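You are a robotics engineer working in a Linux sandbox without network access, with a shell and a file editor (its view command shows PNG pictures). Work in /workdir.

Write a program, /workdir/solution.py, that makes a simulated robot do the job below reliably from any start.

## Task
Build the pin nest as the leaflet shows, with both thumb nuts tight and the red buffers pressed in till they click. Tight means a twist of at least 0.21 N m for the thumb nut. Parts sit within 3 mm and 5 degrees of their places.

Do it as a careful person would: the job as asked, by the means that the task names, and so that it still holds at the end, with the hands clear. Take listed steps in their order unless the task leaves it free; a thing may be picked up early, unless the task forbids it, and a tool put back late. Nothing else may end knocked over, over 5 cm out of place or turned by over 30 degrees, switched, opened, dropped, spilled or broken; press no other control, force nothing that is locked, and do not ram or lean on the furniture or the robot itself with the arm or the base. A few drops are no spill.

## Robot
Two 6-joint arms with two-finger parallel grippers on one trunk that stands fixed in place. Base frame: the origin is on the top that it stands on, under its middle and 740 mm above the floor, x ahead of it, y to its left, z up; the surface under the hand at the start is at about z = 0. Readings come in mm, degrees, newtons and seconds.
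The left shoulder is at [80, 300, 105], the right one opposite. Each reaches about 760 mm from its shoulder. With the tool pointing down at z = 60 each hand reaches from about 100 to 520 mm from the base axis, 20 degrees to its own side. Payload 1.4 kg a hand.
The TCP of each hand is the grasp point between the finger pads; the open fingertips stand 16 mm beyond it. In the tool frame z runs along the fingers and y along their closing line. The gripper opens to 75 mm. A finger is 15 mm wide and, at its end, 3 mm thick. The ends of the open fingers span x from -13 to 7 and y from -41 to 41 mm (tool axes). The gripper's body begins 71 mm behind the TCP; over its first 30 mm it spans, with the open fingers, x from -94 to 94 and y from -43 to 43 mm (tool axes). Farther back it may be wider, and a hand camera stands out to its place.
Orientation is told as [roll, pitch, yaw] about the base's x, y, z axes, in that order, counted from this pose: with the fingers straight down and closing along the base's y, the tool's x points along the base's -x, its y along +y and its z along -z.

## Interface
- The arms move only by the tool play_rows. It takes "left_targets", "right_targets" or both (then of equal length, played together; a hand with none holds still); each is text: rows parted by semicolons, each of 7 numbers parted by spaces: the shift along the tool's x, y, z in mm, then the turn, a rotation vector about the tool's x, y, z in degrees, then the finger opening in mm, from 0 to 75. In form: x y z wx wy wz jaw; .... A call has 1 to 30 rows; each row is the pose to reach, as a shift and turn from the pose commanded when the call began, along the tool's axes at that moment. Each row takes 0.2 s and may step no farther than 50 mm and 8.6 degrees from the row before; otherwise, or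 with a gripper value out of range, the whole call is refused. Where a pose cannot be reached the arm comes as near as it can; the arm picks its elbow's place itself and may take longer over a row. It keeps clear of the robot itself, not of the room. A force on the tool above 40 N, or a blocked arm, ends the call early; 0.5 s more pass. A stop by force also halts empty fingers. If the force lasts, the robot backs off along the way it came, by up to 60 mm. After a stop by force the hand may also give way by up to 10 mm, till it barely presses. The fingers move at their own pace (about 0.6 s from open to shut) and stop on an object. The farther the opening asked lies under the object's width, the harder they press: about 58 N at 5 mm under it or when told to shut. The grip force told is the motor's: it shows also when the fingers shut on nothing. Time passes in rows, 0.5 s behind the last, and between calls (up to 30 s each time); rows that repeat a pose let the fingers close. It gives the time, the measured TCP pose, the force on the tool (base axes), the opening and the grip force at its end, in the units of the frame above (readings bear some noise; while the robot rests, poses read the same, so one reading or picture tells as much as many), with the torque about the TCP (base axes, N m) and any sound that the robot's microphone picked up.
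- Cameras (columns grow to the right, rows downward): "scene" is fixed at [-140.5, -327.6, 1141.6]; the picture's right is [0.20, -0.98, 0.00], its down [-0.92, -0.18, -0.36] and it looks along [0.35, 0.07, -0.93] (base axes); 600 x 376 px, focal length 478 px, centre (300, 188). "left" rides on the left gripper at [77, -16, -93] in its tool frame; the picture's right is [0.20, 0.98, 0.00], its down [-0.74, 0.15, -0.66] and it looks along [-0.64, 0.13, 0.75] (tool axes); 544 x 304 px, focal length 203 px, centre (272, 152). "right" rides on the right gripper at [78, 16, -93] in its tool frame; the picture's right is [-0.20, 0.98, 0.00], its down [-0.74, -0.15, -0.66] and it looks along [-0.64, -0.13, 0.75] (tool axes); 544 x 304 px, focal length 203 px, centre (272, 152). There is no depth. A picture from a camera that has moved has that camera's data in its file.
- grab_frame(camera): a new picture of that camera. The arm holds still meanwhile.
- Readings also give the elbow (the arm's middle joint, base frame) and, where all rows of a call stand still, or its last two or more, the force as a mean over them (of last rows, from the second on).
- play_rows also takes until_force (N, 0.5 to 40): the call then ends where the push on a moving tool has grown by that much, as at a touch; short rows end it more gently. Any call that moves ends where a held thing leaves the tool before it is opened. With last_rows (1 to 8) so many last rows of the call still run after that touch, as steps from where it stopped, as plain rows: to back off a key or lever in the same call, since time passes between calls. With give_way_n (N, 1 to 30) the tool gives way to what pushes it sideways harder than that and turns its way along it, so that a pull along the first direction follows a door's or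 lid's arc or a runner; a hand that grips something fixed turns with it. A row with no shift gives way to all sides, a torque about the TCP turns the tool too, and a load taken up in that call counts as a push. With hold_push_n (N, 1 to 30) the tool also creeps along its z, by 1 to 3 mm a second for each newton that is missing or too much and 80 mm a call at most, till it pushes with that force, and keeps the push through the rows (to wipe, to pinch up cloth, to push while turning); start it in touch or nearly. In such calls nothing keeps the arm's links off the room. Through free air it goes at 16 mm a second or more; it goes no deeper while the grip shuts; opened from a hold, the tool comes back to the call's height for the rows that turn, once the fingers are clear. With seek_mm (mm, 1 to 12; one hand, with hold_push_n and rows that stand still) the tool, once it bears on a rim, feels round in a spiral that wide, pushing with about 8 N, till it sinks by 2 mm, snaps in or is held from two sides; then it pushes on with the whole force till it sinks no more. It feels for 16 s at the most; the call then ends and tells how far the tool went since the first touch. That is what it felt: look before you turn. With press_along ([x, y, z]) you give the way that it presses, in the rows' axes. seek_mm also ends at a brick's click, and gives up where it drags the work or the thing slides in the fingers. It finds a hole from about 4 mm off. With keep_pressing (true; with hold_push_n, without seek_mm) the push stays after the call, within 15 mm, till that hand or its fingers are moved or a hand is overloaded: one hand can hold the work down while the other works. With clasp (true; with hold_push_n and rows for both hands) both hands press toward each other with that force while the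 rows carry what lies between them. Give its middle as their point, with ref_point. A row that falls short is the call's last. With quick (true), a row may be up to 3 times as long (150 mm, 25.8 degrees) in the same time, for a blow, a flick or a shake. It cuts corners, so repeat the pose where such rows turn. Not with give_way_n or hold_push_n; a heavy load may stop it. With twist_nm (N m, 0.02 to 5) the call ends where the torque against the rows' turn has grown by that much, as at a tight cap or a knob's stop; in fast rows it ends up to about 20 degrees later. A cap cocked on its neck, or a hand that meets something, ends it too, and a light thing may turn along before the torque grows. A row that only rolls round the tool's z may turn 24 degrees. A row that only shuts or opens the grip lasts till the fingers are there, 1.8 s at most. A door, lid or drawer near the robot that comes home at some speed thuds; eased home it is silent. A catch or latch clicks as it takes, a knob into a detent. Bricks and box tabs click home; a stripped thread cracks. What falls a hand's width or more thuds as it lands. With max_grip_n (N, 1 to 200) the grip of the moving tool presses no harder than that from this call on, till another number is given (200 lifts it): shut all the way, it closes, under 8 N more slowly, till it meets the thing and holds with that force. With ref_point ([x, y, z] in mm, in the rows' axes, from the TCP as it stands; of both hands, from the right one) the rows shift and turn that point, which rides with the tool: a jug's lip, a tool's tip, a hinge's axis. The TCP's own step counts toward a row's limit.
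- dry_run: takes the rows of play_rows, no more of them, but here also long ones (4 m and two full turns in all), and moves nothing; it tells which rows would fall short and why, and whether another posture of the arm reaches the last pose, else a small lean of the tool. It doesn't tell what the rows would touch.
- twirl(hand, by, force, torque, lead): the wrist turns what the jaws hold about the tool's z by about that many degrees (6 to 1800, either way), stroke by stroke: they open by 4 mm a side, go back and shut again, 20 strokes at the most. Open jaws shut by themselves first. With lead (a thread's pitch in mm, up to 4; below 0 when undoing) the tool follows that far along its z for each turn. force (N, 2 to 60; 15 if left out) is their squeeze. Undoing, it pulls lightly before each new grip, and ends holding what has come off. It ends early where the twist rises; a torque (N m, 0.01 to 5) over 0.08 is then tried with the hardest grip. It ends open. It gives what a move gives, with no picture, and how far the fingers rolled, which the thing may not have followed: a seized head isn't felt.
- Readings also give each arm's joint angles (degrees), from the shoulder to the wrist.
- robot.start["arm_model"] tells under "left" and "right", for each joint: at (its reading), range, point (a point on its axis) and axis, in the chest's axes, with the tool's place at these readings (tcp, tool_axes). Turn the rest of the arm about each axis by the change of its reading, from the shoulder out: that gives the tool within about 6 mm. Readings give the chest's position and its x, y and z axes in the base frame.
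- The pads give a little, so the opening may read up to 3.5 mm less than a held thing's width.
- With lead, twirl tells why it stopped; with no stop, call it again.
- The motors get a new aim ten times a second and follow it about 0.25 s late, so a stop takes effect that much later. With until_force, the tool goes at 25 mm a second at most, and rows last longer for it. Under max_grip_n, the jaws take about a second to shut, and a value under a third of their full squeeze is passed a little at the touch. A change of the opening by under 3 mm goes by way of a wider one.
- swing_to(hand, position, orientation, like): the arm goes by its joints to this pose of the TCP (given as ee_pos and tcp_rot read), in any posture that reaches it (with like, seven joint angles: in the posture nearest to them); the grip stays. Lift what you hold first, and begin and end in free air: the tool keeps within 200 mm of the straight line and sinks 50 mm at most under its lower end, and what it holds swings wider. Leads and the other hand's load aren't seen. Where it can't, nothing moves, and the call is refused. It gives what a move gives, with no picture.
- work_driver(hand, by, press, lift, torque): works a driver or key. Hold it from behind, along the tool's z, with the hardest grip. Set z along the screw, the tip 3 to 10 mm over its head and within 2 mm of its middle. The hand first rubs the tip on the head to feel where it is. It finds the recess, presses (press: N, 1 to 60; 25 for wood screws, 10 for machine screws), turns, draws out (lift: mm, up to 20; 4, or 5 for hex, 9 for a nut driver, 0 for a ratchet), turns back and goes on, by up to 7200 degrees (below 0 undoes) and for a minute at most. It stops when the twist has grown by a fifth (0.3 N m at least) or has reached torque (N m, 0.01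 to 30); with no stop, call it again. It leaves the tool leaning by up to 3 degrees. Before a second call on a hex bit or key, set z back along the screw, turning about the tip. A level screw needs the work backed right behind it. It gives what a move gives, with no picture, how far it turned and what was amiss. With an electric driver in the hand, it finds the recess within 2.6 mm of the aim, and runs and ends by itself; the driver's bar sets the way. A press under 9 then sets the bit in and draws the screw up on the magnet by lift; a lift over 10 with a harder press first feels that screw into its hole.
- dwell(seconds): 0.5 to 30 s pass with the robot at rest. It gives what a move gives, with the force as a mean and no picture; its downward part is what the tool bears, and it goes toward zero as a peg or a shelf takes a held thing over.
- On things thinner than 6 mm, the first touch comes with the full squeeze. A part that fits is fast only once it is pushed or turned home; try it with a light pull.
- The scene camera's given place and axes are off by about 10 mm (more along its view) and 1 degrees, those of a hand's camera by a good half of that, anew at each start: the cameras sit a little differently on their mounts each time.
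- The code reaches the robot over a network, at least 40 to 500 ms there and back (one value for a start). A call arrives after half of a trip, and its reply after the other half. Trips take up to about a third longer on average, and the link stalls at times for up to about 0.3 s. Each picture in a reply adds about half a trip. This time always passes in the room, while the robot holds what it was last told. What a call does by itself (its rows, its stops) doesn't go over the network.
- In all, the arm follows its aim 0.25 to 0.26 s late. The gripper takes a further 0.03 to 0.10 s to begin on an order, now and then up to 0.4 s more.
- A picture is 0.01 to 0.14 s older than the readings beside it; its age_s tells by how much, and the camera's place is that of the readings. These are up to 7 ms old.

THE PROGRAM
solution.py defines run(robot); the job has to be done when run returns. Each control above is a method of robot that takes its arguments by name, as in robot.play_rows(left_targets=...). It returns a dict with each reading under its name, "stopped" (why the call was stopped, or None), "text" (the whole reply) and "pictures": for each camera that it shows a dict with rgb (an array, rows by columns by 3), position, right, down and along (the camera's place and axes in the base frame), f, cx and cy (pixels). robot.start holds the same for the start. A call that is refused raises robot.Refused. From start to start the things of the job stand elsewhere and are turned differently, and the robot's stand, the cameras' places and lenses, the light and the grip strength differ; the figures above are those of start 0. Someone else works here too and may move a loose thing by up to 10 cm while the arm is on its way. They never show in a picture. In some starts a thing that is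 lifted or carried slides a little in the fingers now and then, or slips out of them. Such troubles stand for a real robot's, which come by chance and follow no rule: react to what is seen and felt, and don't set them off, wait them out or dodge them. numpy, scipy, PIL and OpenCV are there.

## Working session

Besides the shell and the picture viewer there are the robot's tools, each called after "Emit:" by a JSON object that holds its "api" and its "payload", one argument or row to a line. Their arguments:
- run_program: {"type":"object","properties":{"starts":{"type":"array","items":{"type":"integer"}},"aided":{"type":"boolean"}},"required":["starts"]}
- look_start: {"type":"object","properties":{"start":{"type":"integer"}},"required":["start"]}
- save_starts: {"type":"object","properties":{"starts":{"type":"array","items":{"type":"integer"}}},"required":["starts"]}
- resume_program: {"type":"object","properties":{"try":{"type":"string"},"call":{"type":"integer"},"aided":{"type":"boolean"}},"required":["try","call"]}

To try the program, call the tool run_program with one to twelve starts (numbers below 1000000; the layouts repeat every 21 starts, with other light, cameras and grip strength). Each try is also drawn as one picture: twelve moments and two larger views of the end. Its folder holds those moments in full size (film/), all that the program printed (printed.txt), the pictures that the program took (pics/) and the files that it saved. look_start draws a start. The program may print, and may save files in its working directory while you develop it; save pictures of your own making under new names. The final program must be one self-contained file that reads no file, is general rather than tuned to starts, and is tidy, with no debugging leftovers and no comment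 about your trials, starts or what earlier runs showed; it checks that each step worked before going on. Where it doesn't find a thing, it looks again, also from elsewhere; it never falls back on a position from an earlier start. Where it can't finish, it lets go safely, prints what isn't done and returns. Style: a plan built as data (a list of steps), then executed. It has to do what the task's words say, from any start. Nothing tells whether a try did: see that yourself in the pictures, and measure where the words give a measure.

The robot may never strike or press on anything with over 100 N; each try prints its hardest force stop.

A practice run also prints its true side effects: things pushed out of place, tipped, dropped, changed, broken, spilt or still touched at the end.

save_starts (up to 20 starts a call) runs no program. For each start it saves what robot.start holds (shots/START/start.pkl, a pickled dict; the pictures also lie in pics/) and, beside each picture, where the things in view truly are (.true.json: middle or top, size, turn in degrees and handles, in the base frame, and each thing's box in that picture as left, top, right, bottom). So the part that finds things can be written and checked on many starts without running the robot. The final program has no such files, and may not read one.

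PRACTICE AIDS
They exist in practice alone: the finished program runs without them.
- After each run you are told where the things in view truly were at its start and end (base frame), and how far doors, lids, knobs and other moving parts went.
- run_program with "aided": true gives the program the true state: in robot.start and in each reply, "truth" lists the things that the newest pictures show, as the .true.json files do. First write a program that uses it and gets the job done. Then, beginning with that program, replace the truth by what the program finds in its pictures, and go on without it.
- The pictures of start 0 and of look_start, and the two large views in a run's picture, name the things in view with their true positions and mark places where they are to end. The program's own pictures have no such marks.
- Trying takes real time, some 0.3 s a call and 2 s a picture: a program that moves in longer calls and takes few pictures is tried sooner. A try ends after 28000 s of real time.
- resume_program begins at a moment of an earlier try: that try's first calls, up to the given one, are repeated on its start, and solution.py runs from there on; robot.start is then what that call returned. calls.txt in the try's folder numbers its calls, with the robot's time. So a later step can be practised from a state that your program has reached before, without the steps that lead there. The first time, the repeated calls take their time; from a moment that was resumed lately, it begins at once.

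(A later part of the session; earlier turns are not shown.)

```bash
cd /workdir && cat src/i_job.py
```

```text
# ---------------------------------------------------------------- handling parts

FULL_GRIP, LIGHT_GRIP = 200, 12
TIGHT_TWIST = 0.5
THREAD_PITCH = 1.05
PIN_PIVOT = 43 * UP
WOBBLE = (0.8, 1, 1.2, 1.3, 1.4, 1.4, 1.2, 1, 0.6)


def stood_up(place, foot):
    """The same pose turned upright by the shortest way, with its foot at the given point."""
    axis = np.cross(place[:3, 2], UP)
    return pose(foot, rot_vector(unit(axis) * lean_of(place)) @ place[:3, :3])


def pads_in(grip, shape):
    """The point between the pads at which they bear on a part, in the tool's frame."""
    return out_of(grip, (0, TAB_GRIP * (shape is KEEPER), HOLDS[shape].height))


class Workshop:
    """The two hands and the scene; one hand works at a time while the other is parked."""

    def __init__(self, robot):
        self.robot = robot
        self.hands = [Hand(robot, name) for name in SIDES]
        self.hand = self.hands[0]
        self.scene = Scene([hand.model for hand in self.hands])

    # -- going about

    def park(self, hand):
        if np.abs(hand.joints - PARKED).max() > 5:
            hand.follow(find_way(hand, self.scene, PARKED), rest=0, pause=1)

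    def use(self, hand):
        if hand is not self.hand:
            self.park(self.hand)
        self.hand = hand

    def travel(self, tool):
        self.hand.follow(find_way(self.hand, self.scene, self.hand.model.joints(tool)), pause=1)

    # -- looking

    def sweep_table(self, hand):
        """Pictures of all the table round one arm."""
        self.use(hand)
        self.park(hand)
        hand.jaw, shots = 75.0, []
        for joints in SURVEY:
            hand.follow([np.array(joints, float)])
            shots.append(hand.grab())
        hand.follow([PARKED], rest=0)
        return shots

    def look_round(self):
        """Calibrate the arms and find everything on the table."""
        for hand in self.hands:
            hand.follow([np.array([hand.joints[0], -5, 90, 78, 90, 0]), PARKED], rest=0)
        views = []
        for hand in self.hands:
            shots = self.sweep_table(hand)
            hand.model.fit_mount([frame for frame, _, _ in shots], hand.opening)
            views += [View(frame, hand.model, joints, jaw) for frame, joints, jaw in shots]
        if not self.scene.calibrate(views):
            raise Trouble("the base is not in sight")
        self.scene.take_stock(views)
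        self.scene.map_clutter(views)

    def search(self, point):
        """Look for parts round a point, and all over the table if that leaves one missing."""
        hand, scene, views = self.hand, self.scene, []
        for tool in viewpoints(hand, scene, point):
            self.travel(tool)
            hand.set_jaw(75.0)
            views.append(hand.look())
        dump("search", self, views, point)  #D
        scene.follow_base(views)
        scene.take_stock(views, length((FINE.points - point)[..., :2]) < 180)
        print("   searched", point, len(views), "missing", dict(scene.missing()))  #D
        for hand in sorted(self.hands, key=lambda one: one is not self.hand):
            if scene.missing():
                views += [View(frame, hand.model, joints, jaw) for frame, joints, jaw in self.sweep_table(hand)]
                dump("sweep", self, views, point)  #D
                scene.take_stock(views)
                print("   swept; missing", dict(scene.missing()))  #D
        compare(self)  #D

    def see_part(self, thing, reach=9):
        """Update where a loose part is from a new picture."""
        view, others = self.hand.look(), self.scene.besides(thing)
        shifts = table_shifts(reach, 1.5)
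        scores = np.nan_to_num(view.shifted_scores(thing.shape, thing.pose, shifts)) - length(shifts) / 100
        start = nudged(thing.pose, np.r_[shifts[scores.argmax()], 0, 0, 0])
        doubt = resting_doubt(thing.pose, reach / 2) + view.doubt_at(thing.place)
        fit = fit_outline([view], thing.shape, thing.pose, doubt, (3, 3, 2, 2), others, start)
        trace("part", view, thing.shape, fit, thing.pose, others)  #D
        if fit.score < 0.45:
            raise Trouble(f"the {thing.kind} is not where it was")
        thing.pose = fit.pose

    def see_base(self, view):
        """Where the base is in this view."""
        base = self.scene.base
        others = self.scene.besides(base)
        fit = fit_outline([view], BASE, base.pose, 4 * view.doubt_at(base.place), (6, 4, 3, 2, 2), others)
        trace("base", view, BASE, fit, base.pose, others)  #D
        if fit.score < 0.5:
            raise Trouble("the base is not where it was")
        return fit.pose

    def see_held(self, view, shift=1.5, sink=2.5, slides=(0,), turns=(0,), pivot=None, least=0.45):
        """Update where the held part sits in the fingers, in which it may have slid down or turned by the given amounts."""
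        hand = self.hand
        tool, thing = hand.tool, hand.held
        others = self.scene.named("brass pin", "steel pin") if thing.shape is KEEPER else ()
        pads = out_of(tool, pads_in(hand.grip, thing.shape) if pivot is None else out_of(hand.grip, pivot))
        axes = np.kron(np.eye(2), tool[:3, :3])
        slack = axes @ spread(0.1, 0.1, 0.1, 0.7, 4, 1) @ axes.T + spread(shift, shift, sink, 0, 0, 0)
        fits = []
        for slide, turn in itertools.product(slides, turns):
            guess = pose(pads - slide * UP, rot_vector(turn * tool[:3, 1])) @ pose(-pads) @ tool @ hand.grip
            to_part = lever(guess[:3, 3] - pads + slide * UP)
            fit = fit_outline([view], thing.shape, guess, to_part @ slack @ to_part.T, (8, 6, 4, 3, 2, 2), others)
            fits.append((0.04 * (slide > 0) + 0.04 * (turn != 0) - fit.score, fit))
        fit = cheapest(fits, None)[1]
        trace("held", view, thing.shape, fit, tool @ hand.grip, others)  #D
        if fit.score < least:
            raise Trouble(f"the {thing.kind} is not in the fingers as it was")
        hand.grip, thing.pose = inverse(tool) @ fit.pose, fit.pose

    def see_carried(self, view):
        try:
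            self.see_held(view, slides=(0, 4, 8), turns=(0, 10, -10), least=0.55)
        except Trouble:
            self.see_held(view, 3, 3, slides=range(0, 25, 6), turns=range(-48, 49, 12))

    # -- taking and putting down

    def pick(self, thing, tool):
        hand, hold = self.hand, HOLDS[thing.shape]
        grip = inverse(tool) @ thing.pose
        pads = pads_in(grip, thing.shape)
        hand.jaw = hold.opening
        self.travel(raised(tool, hold.hover))
        thing.misses += 1
        self.see_part(thing)
        above = raised(thing.pose @ inverse(grip), 7)
        hand.slide(above)
        hand.settle(above, pads, 4)
        self.see_part(thing, 3)
        target = out_of(thing.pose @ inverse(grip), pads)
        hand.reach_down(pads, target)
        print("   off by", out_of(hand.tool, pads) - target)  #D
        hand.set_jaw(0, max_grip_n=FULL_GRIP)
        print("   width", hand.opening, hand.reply[hand.name + "_gripper_force"])  #D
        if abs(hand.opening + 1 - hold.width) > 3.5:
            raise Trouble(f"the fingers missed the {thing.kind}")
        hand.held, hand.grip = thing, inverse(hand.tool) @ thing.pose
        hand.grip[1, 3] -= pads_in(hand.grip, thing.shape)[1]
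        self.see_held(hand.look(), 1.5, 0.5)
        thing.misses -= 1
        print("   grip", hand.grip[:3, 3], tilt_in(hand.grip))  #D

    def let_go(self, opening, rise):
        hand = self.hand
        hand.held.pose, hand.held = hand.tool @ hand.grip, None
        hand.set_jaw(opening)
        hand.rise(rise)

    def swing_upright(self):
        """Ease the grip on a pin that was taken lying, so that its own weight turns it foot down."""
        hand = self.hand
        way = np.sign(tilt_in(hand.grip))
        tilt = -18 if way > 0 else 35
        tool = choose_swing(hand, self.scene, tilt)
        self.travel(tool)
        self.see_carried(hand.look())
        for force in (3.5, 2.5, 1.5):
            hand.set_jaw(0, max_grip_n=force)
            hand.slide(tool @ pose(axes=rot_y(-tilt)), 8)
            hand.wait(3)
            print("   eased to", hand.reply[hand.name + "_gripper_force"])  #D
            hand.set_jaw(0, max_grip_n=FULL_GRIP)
            self.see_held(hand.look(), 2, 2, turns=-way * np.arange(0, abs(tilt_in(hand.grip)) + 30, 8), pivot=PIN_PIVOT)
            print("   swung to", tilt_in(hand.grip), "lean", lean_of(hand.held.pose), into(hand.grip, [0, 0, 7]))  #D
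            if way * tilt_in(hand.grip) < 18 + 8 * way:
                break

    def put_down(self, tool):
        hand = self.hand
        thing, hold = hand.held, HOLDS[hand.held.shape]
        place = tool @ hand.grip
        self.travel(raised(tool, 25))
        with suppress(Trouble):
            self.see_carried(hand.look())
        pads = pads_in(hand.grip, thing.shape)
        goal = place @ inverse(hand.grip)
        hand.slide(raised(goal, 6), 10)
        hand.settle(raised(goal, 6), pads, 2)
        hand.press(raised(goal, -1), pads, WEIGHTS[thing.shape] + 1)
        self.let_go(hold.opening, hold.hover)
        lean = min(KINDS[thing.kind].leans if thing.kind in KINDS else [0], key=lambda lean: abs(lean - lean_of(place)))
        thing.pose = pose(thing.middle * [1, 1, 0], rot_z(heading(place[:3, 2] if lean else place[:3, 0]))) @ resting(thing.shape, lean)
        self.see_part(thing)

    def fetch(self, seat):
        """Get a part for a seat into a hand that can put it there; tells the tool's pose at the seat."""
        for _ in range(5):
            if self.hand.held is None:
                hand, thing, tool = choose_part(self.hands, self.scene, seat)
                self.use(hand)
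                self.pick(thing, tool)
            hand = self.hand
            if hand.held.shape is PIN and abs(tilt_in(hand.grip)) > 48:
                self.swing_upright()
            stance = seat_stance(hand, self.scene, seat, hand.grip)
            if stance.tool is not None:
                return stance.tool
            self.put_down(choose_relay(hand, self.hands, self.scene, seat))
        raise Trouble(f"the {seat.kind} cannot be brought to its place")

    # -- fitting

    def sight(self, seat, carried=False):
        """Look at the held part and the base; tells the point at which the part's foot enters its seat."""
        view = self.hand.look()
        if carried:
            self.see_carried(view)
        else:
            self.see_held(view, 0.7, 0.7)
        entry = out_of(self.see_base(view), (*seat.spot, seat.entry))
        print("   foot from entry", self.hand.held.place - entry, self.hand.held.pose[:2, 2] / DEG)  #D
        return entry

    def engage(self, seat):
        """Fetch a part and bring its foot into the mouth of its hole or over the top of its stud; tells that point."""
        tool = self.fetch(seat)
        hand = self.hand
        thing = hand.held
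        self.travel(raised(tool, SAFE_HEIGHT - seat.rest))
        entry = self.sight(seat, carried=True)
        hand.heard = ""
        for _ in range(5):
            goal = stood_up(thing.pose, entry + 5 * UP) @ inverse(hand.grip)
            hand.slide(goal, 14)
            hand.settle(goal, hand.grip[:3, 3], 2.5)
            entry = self.sight(seat)
            foot = hand.grip[:3, 3]
            hand.trim(foot, entry)
            hand.land(foot, entry - 11 * UP, WOBBLE)
            print("   landed", out_of(hand.tool, foot) - entry)  #D
            entry = self.sight(seat)
            miss = thing.place - entry
            if miss[2] < seat.caught - seat.entry and length(miss[:2]) < np.clip(-0.7 * miss[2], 2.2, 4.5):
                return entry
            hand.rise(6)
        raise Trouble(f"the {thing.kind} does not find its place")

    def lower(self, foot, force):
        """Take the held part straight down till its foot is at a point, and bear on it."""
        hand = self.hand
        hand.press(stood_up(hand.tool @ hand.grip, foot) @ inverse(hand.grip), hand.grip[:3, 3], force)
        print("   lowered", out_of(hand.tool, hand.grip[:3, 3]) - foot, hand.reply[hand.name + "_force"], hand.heard)  #D

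    def confirm(self, seat, thing):
        """Check in a new picture that a part sits in its seat."""
        view = self.hand.look()
        thing.pose = self.scene.place_of(seat)
        seen = self.see_base(view) @ pose((*seat.spot, seat.rest))
        others = self.scene.besides(thing)
        fit = fit_outline([view], thing.shape, seen, spread(0.5, 0.5, 3, 1.5, 1.5, 0.3), (5, 4, 3, 2, 2), others)
        trace("seated", view, thing.shape, fit, seen, others)  #D
        miss = step_between(raised(seen, 1), fit.pose)
        if fit.score < 0.4 or length(miss[:3]) > 2.8 or length(miss[3:]) > 3:
            raise Trouble(f"the {thing.kind} does not sit in its place")
        self.scene.fitted[seat] = thing

    def fit_loosely(self, seat):
        """Put a pin in its hole or a sleeve on its stud."""
        entry = self.engage(seat)
        thing = self.hand.held
        self.lower(entry - (seat.entry - seat.rest) * UP, WEIGHTS[thing.shape] + 2)
        self.let_go(HOLDS[thing.shape].width + 7, 45)
        self.confirm(seat, thing)

    def sight_keeper(self):
        """Look at the held keeper and the base; tells the base's pose, turned as the keeper is."""
        view = self.hand.look()
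        self.see_held(view, slides=(0, 3), turns=(0, 6, -6))
        base = turned_like(self.see_base(view), self.hand.held.pose, 180)
        print("   keeper from base", step_between(base, self.hand.held.pose))  #D
        return base

    def fit_keeper(self, seat):
        """Lower the keeper over the pins, whose cones lead it, and on over the studs."""
        tool = self.fetch(seat)
        hand = self.hand
        keeper = hand.held
        self.travel(raised(tool, SAFE_HEIGHT + 6 - seat.rest))
        self.see_carried(hand.look())
        for heights in ((seat.entry + 6, seat.entry - 4), *[(seat.entry - 2, seat.entry - 6)] * 3):
            for height in heights:
                base = self.sight_keeper()
                goal = raised(base, height) @ inverse(hand.grip)
                hand.slide(goal, 10)
                hand.settle(goal, hand.grip[:3, 3], 2)
            hand.press(raised(base, seat.rest) @ inverse(hand.grip), hand.grip[:3, 3], WEIGHTS[KEEPER] + 2, 4)
            if into(self.sight_keeper(), keeper.place)[2] < seat.caught:
                self.let_go(HOLDS[KEEPER].opening, 60)
                return self.confirm(seat, keeper)
        raise Trouble("the keeper does not go down over the pins")

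    def set_on(self, seat):
        """Put a nut on its stud or a buffer in its hole, and keep hold of it."""
        self.engage(seat)
        self.scene.fitted[seat] = self.hand.held

    def take_in_seat(self, seat):
        """Get hold of a part that is in its seat, unless the hand has it already."""
        thing, scene = self.scene.fitted[seat], self.scene
        if self.hand.held is not thing:
            stances = [(*seat_stance(hand, scene, seat, grip), hand) for hand in self.hands for _, grip in grips_for(thing.shape)[:3]]
            _, tool, hand = cheapest(stances, (*NO_STANCE, None))
            if hand is None:
                raise Trouble(f"no hand can get at the {seat.kind}")
            self.use(hand)
            self.pick(thing, raised(tool, thing.place[2] - scene.place_of(seat)[2, 3]))
        return thing

    # -- fastening

    def see_nut(self, seat):
        """Look at a nut on its stud; tells where its foot is, and how far it has yet to go down."""
        view, nut = self.hand.look(), self.scene.fitted[seat]
        base, others = self.see_base(view), self.scene.besides(nut)
        guesses = [base @ pose((*seat.spot, height)) for height in np.arange(seat.rest, seat.entry, 3)]
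        fits = [fit_outline([view], NUT, guess, spread(0.4, 0.4, 2, 0.3, 0.3, 0.3), others=others) for guess in guesses]
        fit = max(fits, key=lambda fit: fit.score)
        trace("nut", view, NUT, fit, guesses[0], others)  #D
        if fit.score < 0.45:
            raise Trouble("the nut is not on its stud")
        height = into(base, fit.pose[:3, 3])[2] - seat.rest
        nut.pose = raised(self.scene.place_of(seat), height)
        print("   nut height", round(height, 2), "tcp off", self.hand.tool[:3, 3] - fit.pose[:3, 3])  #D
        return fit.pose[:3, 3], height

    def tighten_nut(self, seat):
        """Run a nut down its stud stroke by stroke, feeling for its seat near the end, and pull it tight."""
        nut = self.take_in_seat(seat)
        hand = self.hand
        first, *_, last = stroke_yaws(hand, self.scene, seat)
        descent = THREAD_PITCH * (first - last) / 360
        foot, height = self.see_nut(seat)
        tool, hand.held = stood_up(hand.tool @ hand.grip, foot) @ inverse(hand.grip), None
        hand.set_jaw(0, max_grip_n=LIGHT_GRIP)
        for count in range(int(12 / descent)):
            try:
                hand.spin(tool, foot, last, 18 if count else 8, 0, **({"twist_nm": 0.12} if height < 2.4 * descent else {}))
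            except Stopped as stop:  #D
                print("   ", stop)  #D
                if self.see_nut(seat)[1] < 1.5 and self.pull_tight(tool, foot, last):  #D
                    break  #D
            except Stopped:
                if self.see_nut(seat)[1] < 1.5 and self.pull_tight(tool, foot, last):
                    break
            print("   stroke", count, hand.tool[:3, 3] - foot, hand.opening, hand.twist, hand.reply["time"])  #D
            hand.spin(pose(foot - descent * UP) @ inverse(grip_at(NUT, 0)), foot, first, 22, NUT_OPENING)
            foot, height = self.see_nut(seat) if count % 3 == 0 or height < 4 * descent else (foot - descent * UP, height - descent)
            tool = pose(foot) @ inverse(grip_at(NUT, 0))
        else:
            raise Trouble("the nut does not come tight")
        nut.fastened = True
        hand.set_jaw(NUT_OPENING)
        hand.rise(45)

    def pull_tight(self, tool, foot, last):
        """Go on turning a seated nut with the hardest grip; tells whether the twist came up to the mark."""
        hand, tight = self.hand, False
        hand.set_jaw(0, max_grip_n=FULL_GRIP)
        for yaw in np.arange(hand.yaw_about(foot) - 4, last - 5, -3.5)[:15]:
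            hand.spin(tool, foot, yaw, 10, 0)
            print("   twist", round(yaw), hand.twist, (joints_for(hand.side, hand.command) - hand.reading)[5].round(2), hand.heard)  #D
            if tight := hand.twist > TIGHT_TWIST:
                break
        hand.take_over()
        hand.set_jaw(0, max_grip_n=LIGHT_GRIP)
        return tight

    def press_buffer(self, seat):
        """Press a buffer into its hole, harder each time, till it is heard to snap in."""
        buffer = self.take_in_seat(seat)
        hand = self.hand
        foot = out_of(self.see_base(hand.look()), (*seat.spot, seat.rest))
        for force in (15, 23, 31):
            self.lower(foot, force)
            if "snap" in hand.heard or "click" in hand.heard:
                buffer.fastened = True
                break
        hand.take_over()
        self.let_go(HOLDS[BUFFER].width + 7, 45)
        self.confirm(seat, buffer)
        if not buffer.fastened:
            raise Trouble("the buffer has not clicked")

    # -- when a step has gone wrong

    def free_hand(self, seat):
        """Get the working hand empty and up in the air."""
        hand, scene = self.hand, self.scene
        if hand.held in scene.fitted.values():
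            hand.held = None
        if hand.held is not None and not hand.gripping:
            scene.things.remove(hand.held)
            hand.held = None
        if hand.held is None:
            hand.set_jaw(min(hand.opening + 8, 75))
        hand.rise(max(110 - hand.tool[2, 3], 10))
        if hand.held is not None:
            self.put_down(choose_relay(hand, self.hands, scene, seat))

    def recover(self, seat):
        """Free the hand, and find out where the parts round the place of the trouble now are."""
        point = self.hand.tool[:3, 3]
        self.scene.setbacks += 1
        self.free_hand(seat)
        self.search(point)

    def withdraw(self, seat):
        """Leave both hands empty and clear of the work."""
        hand = self.hand
        with suppress(Trouble):
            self.free_hand(seat)
        with suppress(Trouble):
            if hand.held is not None:
                hand.press(raised(hand.tool, -out_of(hand.tool, hand.load())[:, 2].min()), np.zeros(3), 3)
                self.let_go(HOLDS[hand.held.shape].opening, 80)
        with suppress(Trouble):
            self.park(hand)


# ---------------------------------------------------------------- the plan

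Step = namedtuple("Step", "name action seat fastens")
PLAN = [
    Step("brass pin in the middle hole", Workshop.fit_loosely, PIN_SEATS[0], False),
    *[Step(f"steel pin {k} in its hole", Workshop.fit_loosely, seat, False) for k, seat in enumerate(PIN_SEATS[1:], 1)],
    *[Step(f"sleeve {k} on its stud", Workshop.fit_loosely, seat, False) for k, seat in enumerate(SLEEVE_SEATS, 1)],
    Step("keeper over the pins", Workshop.fit_keeper, KEEPER_SEAT, False),
    *[step for k, seat in enumerate(NUT_SEATS, 1) for step in (
        Step(f"thumb nut {k} on its stud", Workshop.set_on, seat, False),
        Step(f"thumb nut {k} tight", Workshop.tighten_nut, seat, True))],
    *[step for k, seat in enumerate(BUFFER_SEATS, 1) for step in (
        Step(f"buffer {k} in its hole", Workshop.set_on, seat, False),
        Step(f"buffer {k} clicked home", Workshop.press_buffer, seat, True))],
]
MOST_TROUBLES_A_STEP = 9


def pending(scene):
    """The steps of the plan that are not done."""
    return [step for step in PLAN if step.seat not in scene.fitted or step.fastens and not scene.fitted[step.seat].fastened]


def carry_out(shop):
    """Take the steps in their order; after a trouble, take stock and go on with the first one that is not done."""
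    troubles, upset = Counter(), False
    while steps := pending(shop.scene):
        step = steps[0]
        print("\n==", step.name, "upset" * upset, "t", max(hand.reply["time"] for hand in shop.hands), "call", shop.robot.n, clock())  #D
        try:
            if upset:
                shop.recover(step.seat)
            else:
                step.action(shop, step.seat)
            upset = False
            save(shop, "c%04d.pkl" % shop.robot.n)  #D
        except Trouble as trouble:
            print(f"{step.name}: {trouble}")
            save(shop, "x%04d.pkl" % shop.robot.n)  #D
            troubles[step], upset = troubles[step] + 1, True
            if troubles[step] >= MOST_TROUBLES_A_STEP:
                return


def run(robot):
    shop = Workshop(robot)
    try:
        shop.look_round()
        carry_out(shop)
    except Trouble as trouble:
        print(trouble)
    left = pending(shop.scene)
    shop.withdraw(left[0].seat if left else None)
    print("Not done: " + "; ".join(step.name for step in left) if left else "The pin nest is built.")
```

```bash
cd /workdir && cat src/c_vision.py src/d_calibration.py
```

```text
# ---------------------------------------------------------------- pictures and outline fitting

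RAY_STEPS = np.array([1.5, 3, 5, 8, 11, 15, 20, 25, 31, 38, 45, 53, 62, 72, 85, 100])[:, None, None]
Fit = namedtuple("Fit", "pose information score seen")


def sample(image, pixels):
    return cv2.remap(image, pixels.astype(np.float32), None, cv2.INTER_LINEAR, borderMode=cv2.BORDER_REPLICATE)


def tint_of(rgb):
    """Warmth, greenness and lightness of each pixel, such that the wooden table reads 1, 0, 0."""
    red, green, blue = np.moveaxis(np.log(cv2.GaussianBlur(rgb.astype(np.float32), (0, 0), 0.7) + 6), 2, 0)
    tint = np.stack([red - blue, green - (red + blue) / 2, (red + green + blue) / 3], -1)
    woody = tint[(np.abs(tint[..., 0] - 0.55) < 0.27) & (np.abs(tint[..., 1] - 0.05) < 0.1) & (tint[..., 2] > 4)]
    wood = np.median(woody, 0) if len(woody) > 4000 else (0.5, 0.05, 4.75)
    tint[..., 0] /= wood[0]
    tint[..., 1] -= wood[1] * tint[..., 0]
    tint[..., 2] -= wood[2]
    return tint


def unlike_wood(tint):
    warmth, green = tint[..., 0], tint[..., 1]
    return np.maximum(np.maximum((0.85 - warmth) / 0.3, (warmth - 1.5) / 0.5), np.abs(green) / 0.08 - 1).clip(0, 1)


class Picture:
    """A camera picture with the pose of its camera and a mask of what the gripper leaves free."""

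    def __init__(self, rgb, focal, camera, dark_inside=False):
        self.rgb, self.focal, self.camera, self.dark_inside = rgb, focal, camera, dark_inside
        self.centre = (np.array(rgb.shape[1::-1]) - 1) / 2
        smooth = cv2.GaussianBlur(16 * np.sqrt(rgb.astype(np.float32)), (0, 0), 0.7)
        self.slopes = [cv2.Sobel(smooth, cv2.CV_32F, *order) / 8 for order in ((1, 0), (0, 1))]
        self.free = np.zeros(rgb.shape[:2], np.uint8)
        self.free[2:-2, 2:-2] = 1
        self.tint = tint_of(rgb)

    @property
    def eye(self):
        return self.camera[:3, 3]

    def project(self, points):
        local = into(self.camera, points)
        return local[..., :2] / np.maximum(local[..., 2:], 1e-3) * self.focal + self.centre

    def shows(self, pixels):
        rows, columns = self.free.shape
        pixels = (pixels + 0.5).clip(0, [columns - 1, rows - 1]).astype(int)
        return self.free[pixels[..., 1], pixels[..., 0]] > 0

    def mask_gripper(self, side, tool, jaw):
        corners = self.project(out_of(tool, finger_corners(side, jaw))).astype(np.int32)
        rows, columns = self.free.shape
        body = np.array([[88, 304], [88, 262], [165, 236], [465, 236], [465, 304]], np.int32)
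        if side > 0:
            body[:, 0] = columns - 1 - body[:, 0]
        covered = np.zeros_like(self.free)
        for polygon in (body, corners[[0, 1, 2, 3, 6, 5, 4]], corners[[7, 8, 9, 10, 11, 14, 13, 12]]):
            cv2.fillPoly(covered, [polygon], 1)
        for base, far in (corners[[3, 6]], corners[[11, 14]]):
            cv2.fillConvexPoly(covered, np.array([base, far, (far[0], rows), (base[0], rows)], np.int32), 1)
        self.free &= 1 - cv2.dilate(covered, np.ones((5, 5), np.uint8))

    def contour(self, shape, place):
        """The edge points of a shape that face the camera, with their pixels and normals."""
        eye = into(place, self.eye)
        edges = shape.edges(eye)
        if shape.reach:
            rays = edges[:, :3] + RAY_STEPS * unit(eye - edges[:, :3])
            edges = edges[shape.distance(rays).min(0) > -0.6]
        points = out_of(place, edges[:, :3])
        pixels = self.project(points)
        along = unit(self.project(points + 0.1 * edges[:, 3:] @ place[:3, :3].T) - pixels)
        return points, pixels, along[:, ::-1] * [1, -1]

    def outline(self, shape, place, others=()):
        """The part of a contour that nothing covers, and its share of the whole."""
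        points, pixels, normals = self.contour(shape, place)
        clear = self.shows(pixels)
        sight = unit(self.eye - place[:3, 3])
        for other in others if clear.any() else ():
            offset = other.middle - place[:3, 3]
            if length(offset - np.clip(offset @ sight, 0, 100) * sight) < shape.reach + other.shape.reach:
                clear &= other.distance(points + RAY_STEPS * unit(self.eye - points)).min(0) > 0.5
        return points[clear], pixels[clear], normals[clear], clear.mean()

    @cached_property
    def line_maps(self):
        """For eight directions, how clearly an edge runs that way near each pixel; -1 where nothing is shown."""
        along = [length(self.slopes[0] * np.cos(a) + self.slopes[1] * np.sin(a)) for a in np.arange(8) * np.pi / 8]
        clarity = [np.clip((along[k] - 0.7 * along[k - 4] - 1) / 6, 0, 1) for k in range(8)]
        cross = cv2.getStructuringElement(cv2.MORPH_CROSS, (3, 3))
        return np.int8([np.where(self.free, 100 * cv2.dilate(one.astype(np.float32), cross), -1) for one in clarity])

    def shifted_scores(self, shape, place, shifts):
        """How much of a contour lies on edges for each shift of it; NaN where too little is shown."""
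        points, _, normals = self.contour(shape, place)
        keep = slice(None, None, max(len(points) // 60, 1))
        directions = np.round(np.arctan2(normals[keep, 1], normals[keep, 0]) * 8 / np.pi).astype(int) % 8
        pixels = (self.project(points[keep] + shifts[:, None]) + 0.5).clip(0, 2 * self.centre).astype(int)
        values = self.line_maps[directions, pixels[..., 1], pixels[..., 0]]
        shown = (values >= 0).sum(1)
        return np.where(shown > 0.55 * len(directions), values.clip(0).sum(1) / (100 * shown + 300), np.nan)

    def edge_strength(self, pixels, normals):
        """Change of colour across each of the given lines, for pixels of shape (lines, samples, 2)."""
        across = sum(sample(self.slopes[k], pixels) * normals[:, k, None, None] for k in (0, 1))
        return -across.sum(2) / np.sqrt(3) if self.dark_inside else length(across)

    def nearest_edges(self, pixels, normals, reach):
        """Offset along each normal to the most likely edge, and that edge's strength."""
        offsets = np.arange(-reach - 0.5, reach + 0.6, 0.5)
        strength = self.edge_strength(pixels[:, None] + normals[:, None] * offsets[:, None], normals)
        before, here, after = strength[:, :-2], strength[:, 1:-1], strength[:, 2:]
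        peaks = np.where((here > before) & (here >= after), np.maximum(here, 0), 0)
        best = (np.sqrt(peaks) * np.exp(-0.5 * (offsets[1:-1] / reach) ** 2)).argmax(1)
        a, b, c, peak = (values[np.arange(len(best)), best] for values in (before, here, after, peaks))
        return offsets[best + 1] + 0.25 * ((a - c) / np.minimum(a - 2 * b + c, -1e-6)).clip(-1, 1), peak

    def sensitivity(self, points, normals, origin):
        """How far each edge point moves along its normal for a step of its shape about `origin`."""
        local = into(self.camera, points)
        depth = local[:, 2:]
        pull = np.hstack([normals, -np.sum(normals * local[:, :2], 1, keepdims=True) / depth]) * self.focal / depth
        pull = pull @ self.camera[:3, :3].T
        return np.hstack([pull, np.cross(points - origin, pull) * DEG])


def fit_outline(pictures, shape, guess, doubt, reaches=(4, 3, 2, 2), others=(), start=None):
    """Move a shape from `guess` (covariance `doubt`) till its outline lies on the edges in the pictures."""
    place, prior = guess if start is None else start, np.linalg.inv(doubt)
    for reach in reaches:
        rows, shares = [], []
        for picture in pictures:
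            points, pixels, normals, share = picture.outline(shape, place, others)
            shares.append(share)
            if len(points) > 5:
                offsets, strength = picture.nearest_edges(pixels, normals, reach)
                rows.append(np.c_[picture.sensitivity(points, normals, place[:3, 3]), offsets, strength])
        if not rows:
            return Fit(guess, np.zeros((6, 6)), 0.0, 0.0)
        rows = np.vstack(rows)
        slopes, offsets, trust = rows[:, :6], rows[:, 6], np.clip((rows[:, 7] - 1.5) / 7, 0, 1)
        step, astray = np.zeros(6), step_between(guess, place)
        for tolerance in np.array([1, 0.5, 0.3, 0.25]) * reach:
            weights = trust / (1 + ((offsets - slopes @ step) / tolerance) ** 2) / (0.4 * reach) ** 2
            information = slopes.T @ (slopes * weights[:, None])
            step = np.linalg.solve(information + prior, slopes.T @ (weights * offsets) - prior @ astray)
        place = nudged(place, step)
    score = np.mean(trust * np.exp(-0.5 * ((offsets - slopes @ step) / 0.8) ** 2))
    return Fit(place, information, float(score), float(max(shares)))


def table_shifts(reach, spacing):
    line = np.arange(-reach, reach + 0.01, spacing)
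    shifts = np.stack(np.meshgrid(line, line, [0.0]), -1).reshape(-1, 3)
    return shifts[length(shifts) <= reach + 0.01]


# ---------------------------------------------------------------- calibration

BACKLASH = np.array([0.18, 0.06, 0.0, 0.08, 0.12, 0.2])
VIEW_DOUBT = spread(1.0, 1.0, 0.8, 0.2, 0.2, 0.2)
Sighting = namedtuple("Sighting", "view thing relative information")


class ArmModel:
    """Where an arm and its camera truly are for given joint readings.

    The terms are six joint offsets, the shift and tilt of the foot, the sag of four joints
    and the step of the camera on its mount.
    """
    DEVIATIONS = np.array([1, 1, 2, 3, 2, 2.5, 10, 8, 5, 0.7, 0.7, 0.1, 0.25, 0.5, 1, 4, 4, 6, 0.5, 0.5, 0.5])

    def __init__(self, side, mount):
        self.side, self.told_mount, self.mount = side, mount, mount
        self.terms, self.deviations = np.zeros(21), self.DEVIATIONS.copy()

    def fit_mount(self, frames, jaw):
        """Find the camera on its mount from the outline of the fingers, which is the same in all frames."""
        grey = np.median([np.minimum(frame["rgb"].mean(2), 125) for frame in frames], 0)
        picture = Picture(np.dstack([grey] * 3), frames[0]["f"], self.told_mount, dark_inside=True)
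        to_tcp = lever(-self.told_mount[:3, 3])
        fit = fit_outline([picture], Fingers(self.side, jaw), pose(), to_tcp @ spread(*self.DEVIATIONS[15:]) @ to_tcp.T,
                          (18, 14, 10, 6, 4, 3, 2, 2, 2))
        if fit.score > 0.6:
            self.mount = inverse(fit.pose) @ self.told_mount
            self.deviations[15:] = [0.1, 0.1, 0.1, 0.02, 0.02, 0.02]
        return fit.score > 0.6

    def foot(self, terms):
        return pose(arm_foot(self.side) + terms[6:9], rot_x(terms[9]) @ rot_y(terms[10])) @ pose(-arm_foot(self.side))

    def bend(self, torques, terms):
        return terms[:6] + np.r_[0, terms[11:15], 0] * torques

    def tool(self, joints):
        bend = self.bend(weight_torques(self.side, joints), self.terms)
        return self.foot(self.terms) @ tool_at(self.side, joints + bend)

    def camera(self, joints):
        return self.tool(joints) @ nudged(self.mount, self.terms[15:])

    def joints(self, tool):
        """The readings at which the tool is truly at this pose."""
        true = joints_for(self.side, inverse(self.foot(self.terms)) @ tool)
        return true - self.bend(weight_torques(self.side, true - self.terms[:6]), self.terms)

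    def camera_slopes(self, joints):
        """The camera's step per unit of each term."""
        camera, tool = self.camera(joints), self.tool(joints)
        by_joint = np.array([step_between(camera, self.camera(joints + 0.1 * row)) / 0.1 for row in np.eye(6)]).T
        by_foot = lever(camera[:3, 3] - arm_foot(self.side))[:, :5]
        by_sag = (by_joint * weight_torques(self.side, joints))[:, 1:5]
        return np.hstack([by_joint, by_foot, by_sag, np.kron(np.eye(2), tool[:3, :3])])


class View(Picture):
    """A hand camera's picture, tied to the joint readings it was taken at."""

    def __init__(self, frame, model, joints, jaw):
        super().__init__(frame["rgb"], frame["f"], model.camera(joints))
        self.model, self.joints, self.error = model, joints, np.zeros(6)
        self.mask_gripper(model.side, model.tool(joints), jaw)

    def doubt_at(self, point, doubt=VIEW_DOUBT):
        """What the doubt in the camera's pose means for a thing at this point."""
        to_point = lever(point - self.eye)
        return to_point @ doubt @ to_point.T

    def sighting(self, thing, fit):
        floor = spread(0.3, 0.3, 0.5, 0.1, 0.1, 0.1)
        information = np.linalg.solve(np.eye(6) + fit.information @ floor, fit.information)
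        return Sighting(self, thing, inverse(self.camera) @ fit.pose, information)


def resting_prior(thing):
    """What lying on the table says about a thing's pose: its step from there and the information on that."""
    axis = thing.pose[:3, 2]
    tilt = np.cross(UP, axis) / DEG
    height = KEEPER_REST if thing.shape is KEEPER else 0
    if lean_of(thing.pose) > 20:
        return np.zeros(6), np.linalg.inv(spread(30, 30, 5, 10, 10, 10))
    return np.r_[0, 0, thing.place[2] - height, tilt], np.linalg.inv(spread(100, 100, 0.3, 0.1, 0.1, 30))


def adjust(models, sightings, rounds=4):
    """Fit the arms' terms, the views' own errors and the things' poses to all sightings at once."""
    views = list(dict.fromkeys(sighting.view for sighting in sightings))
    things = list(dict.fromkeys(sighting.thing for sighting in sightings))
    sizes = [21] * len(models) + [6] * (len(views) + len(things))
    slots = dict(zip([*models, *views, *things], np.split(np.arange(sum(sizes)), np.cumsum(sizes)[:-1])))
    for turn in range(rounds):
        normal, pull = np.zeros((sum(sizes), sum(sizes))), np.zeros(sum(sizes))

        def add(owners, slopes, miss, information):
            where = np.concatenate([slots[owner] for owner in owners])
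            normal[np.ix_(where, where)] += slopes.T @ information @ slopes
            pull[where] -= slopes.T @ information @ miss

        for model in models:
            add([model], np.eye(21), model.terms, np.diag(model.deviations ** -2.0))
        for view in views:
            add([view], np.eye(6), view.error, np.linalg.inv(VIEW_DOUBT))
        for thing in things:
            add([thing], np.eye(6), *resting_prior(thing))
        camera_slopes = {view: view.model.camera_slopes(view.joints) for view in views}
        for view, thing, relative, information in sightings:
            miss = step_between(thing.pose, view.camera @ relative)
            to_thing = lever(thing.place - view.eye)
            weight = 1 / (1 + miss @ information @ miss / 25) if turn else 1
            slopes = np.hstack([to_thing @ camera_slopes[view], to_thing, -np.eye(6)])
            add([view.model, view, thing], slopes, miss, weight * information)
        step = np.linalg.solve(normal, pull)
        for model in models:
            model.terms += step[slots[model]]
        for view in views:
            view.error = view.error + step[slots[view]]
            view.camera = nudged(view.model.camera(view.joints), view.error)
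        for thing in things:
            thing.pose = nudged(thing.pose, step[slots[thing]])
```

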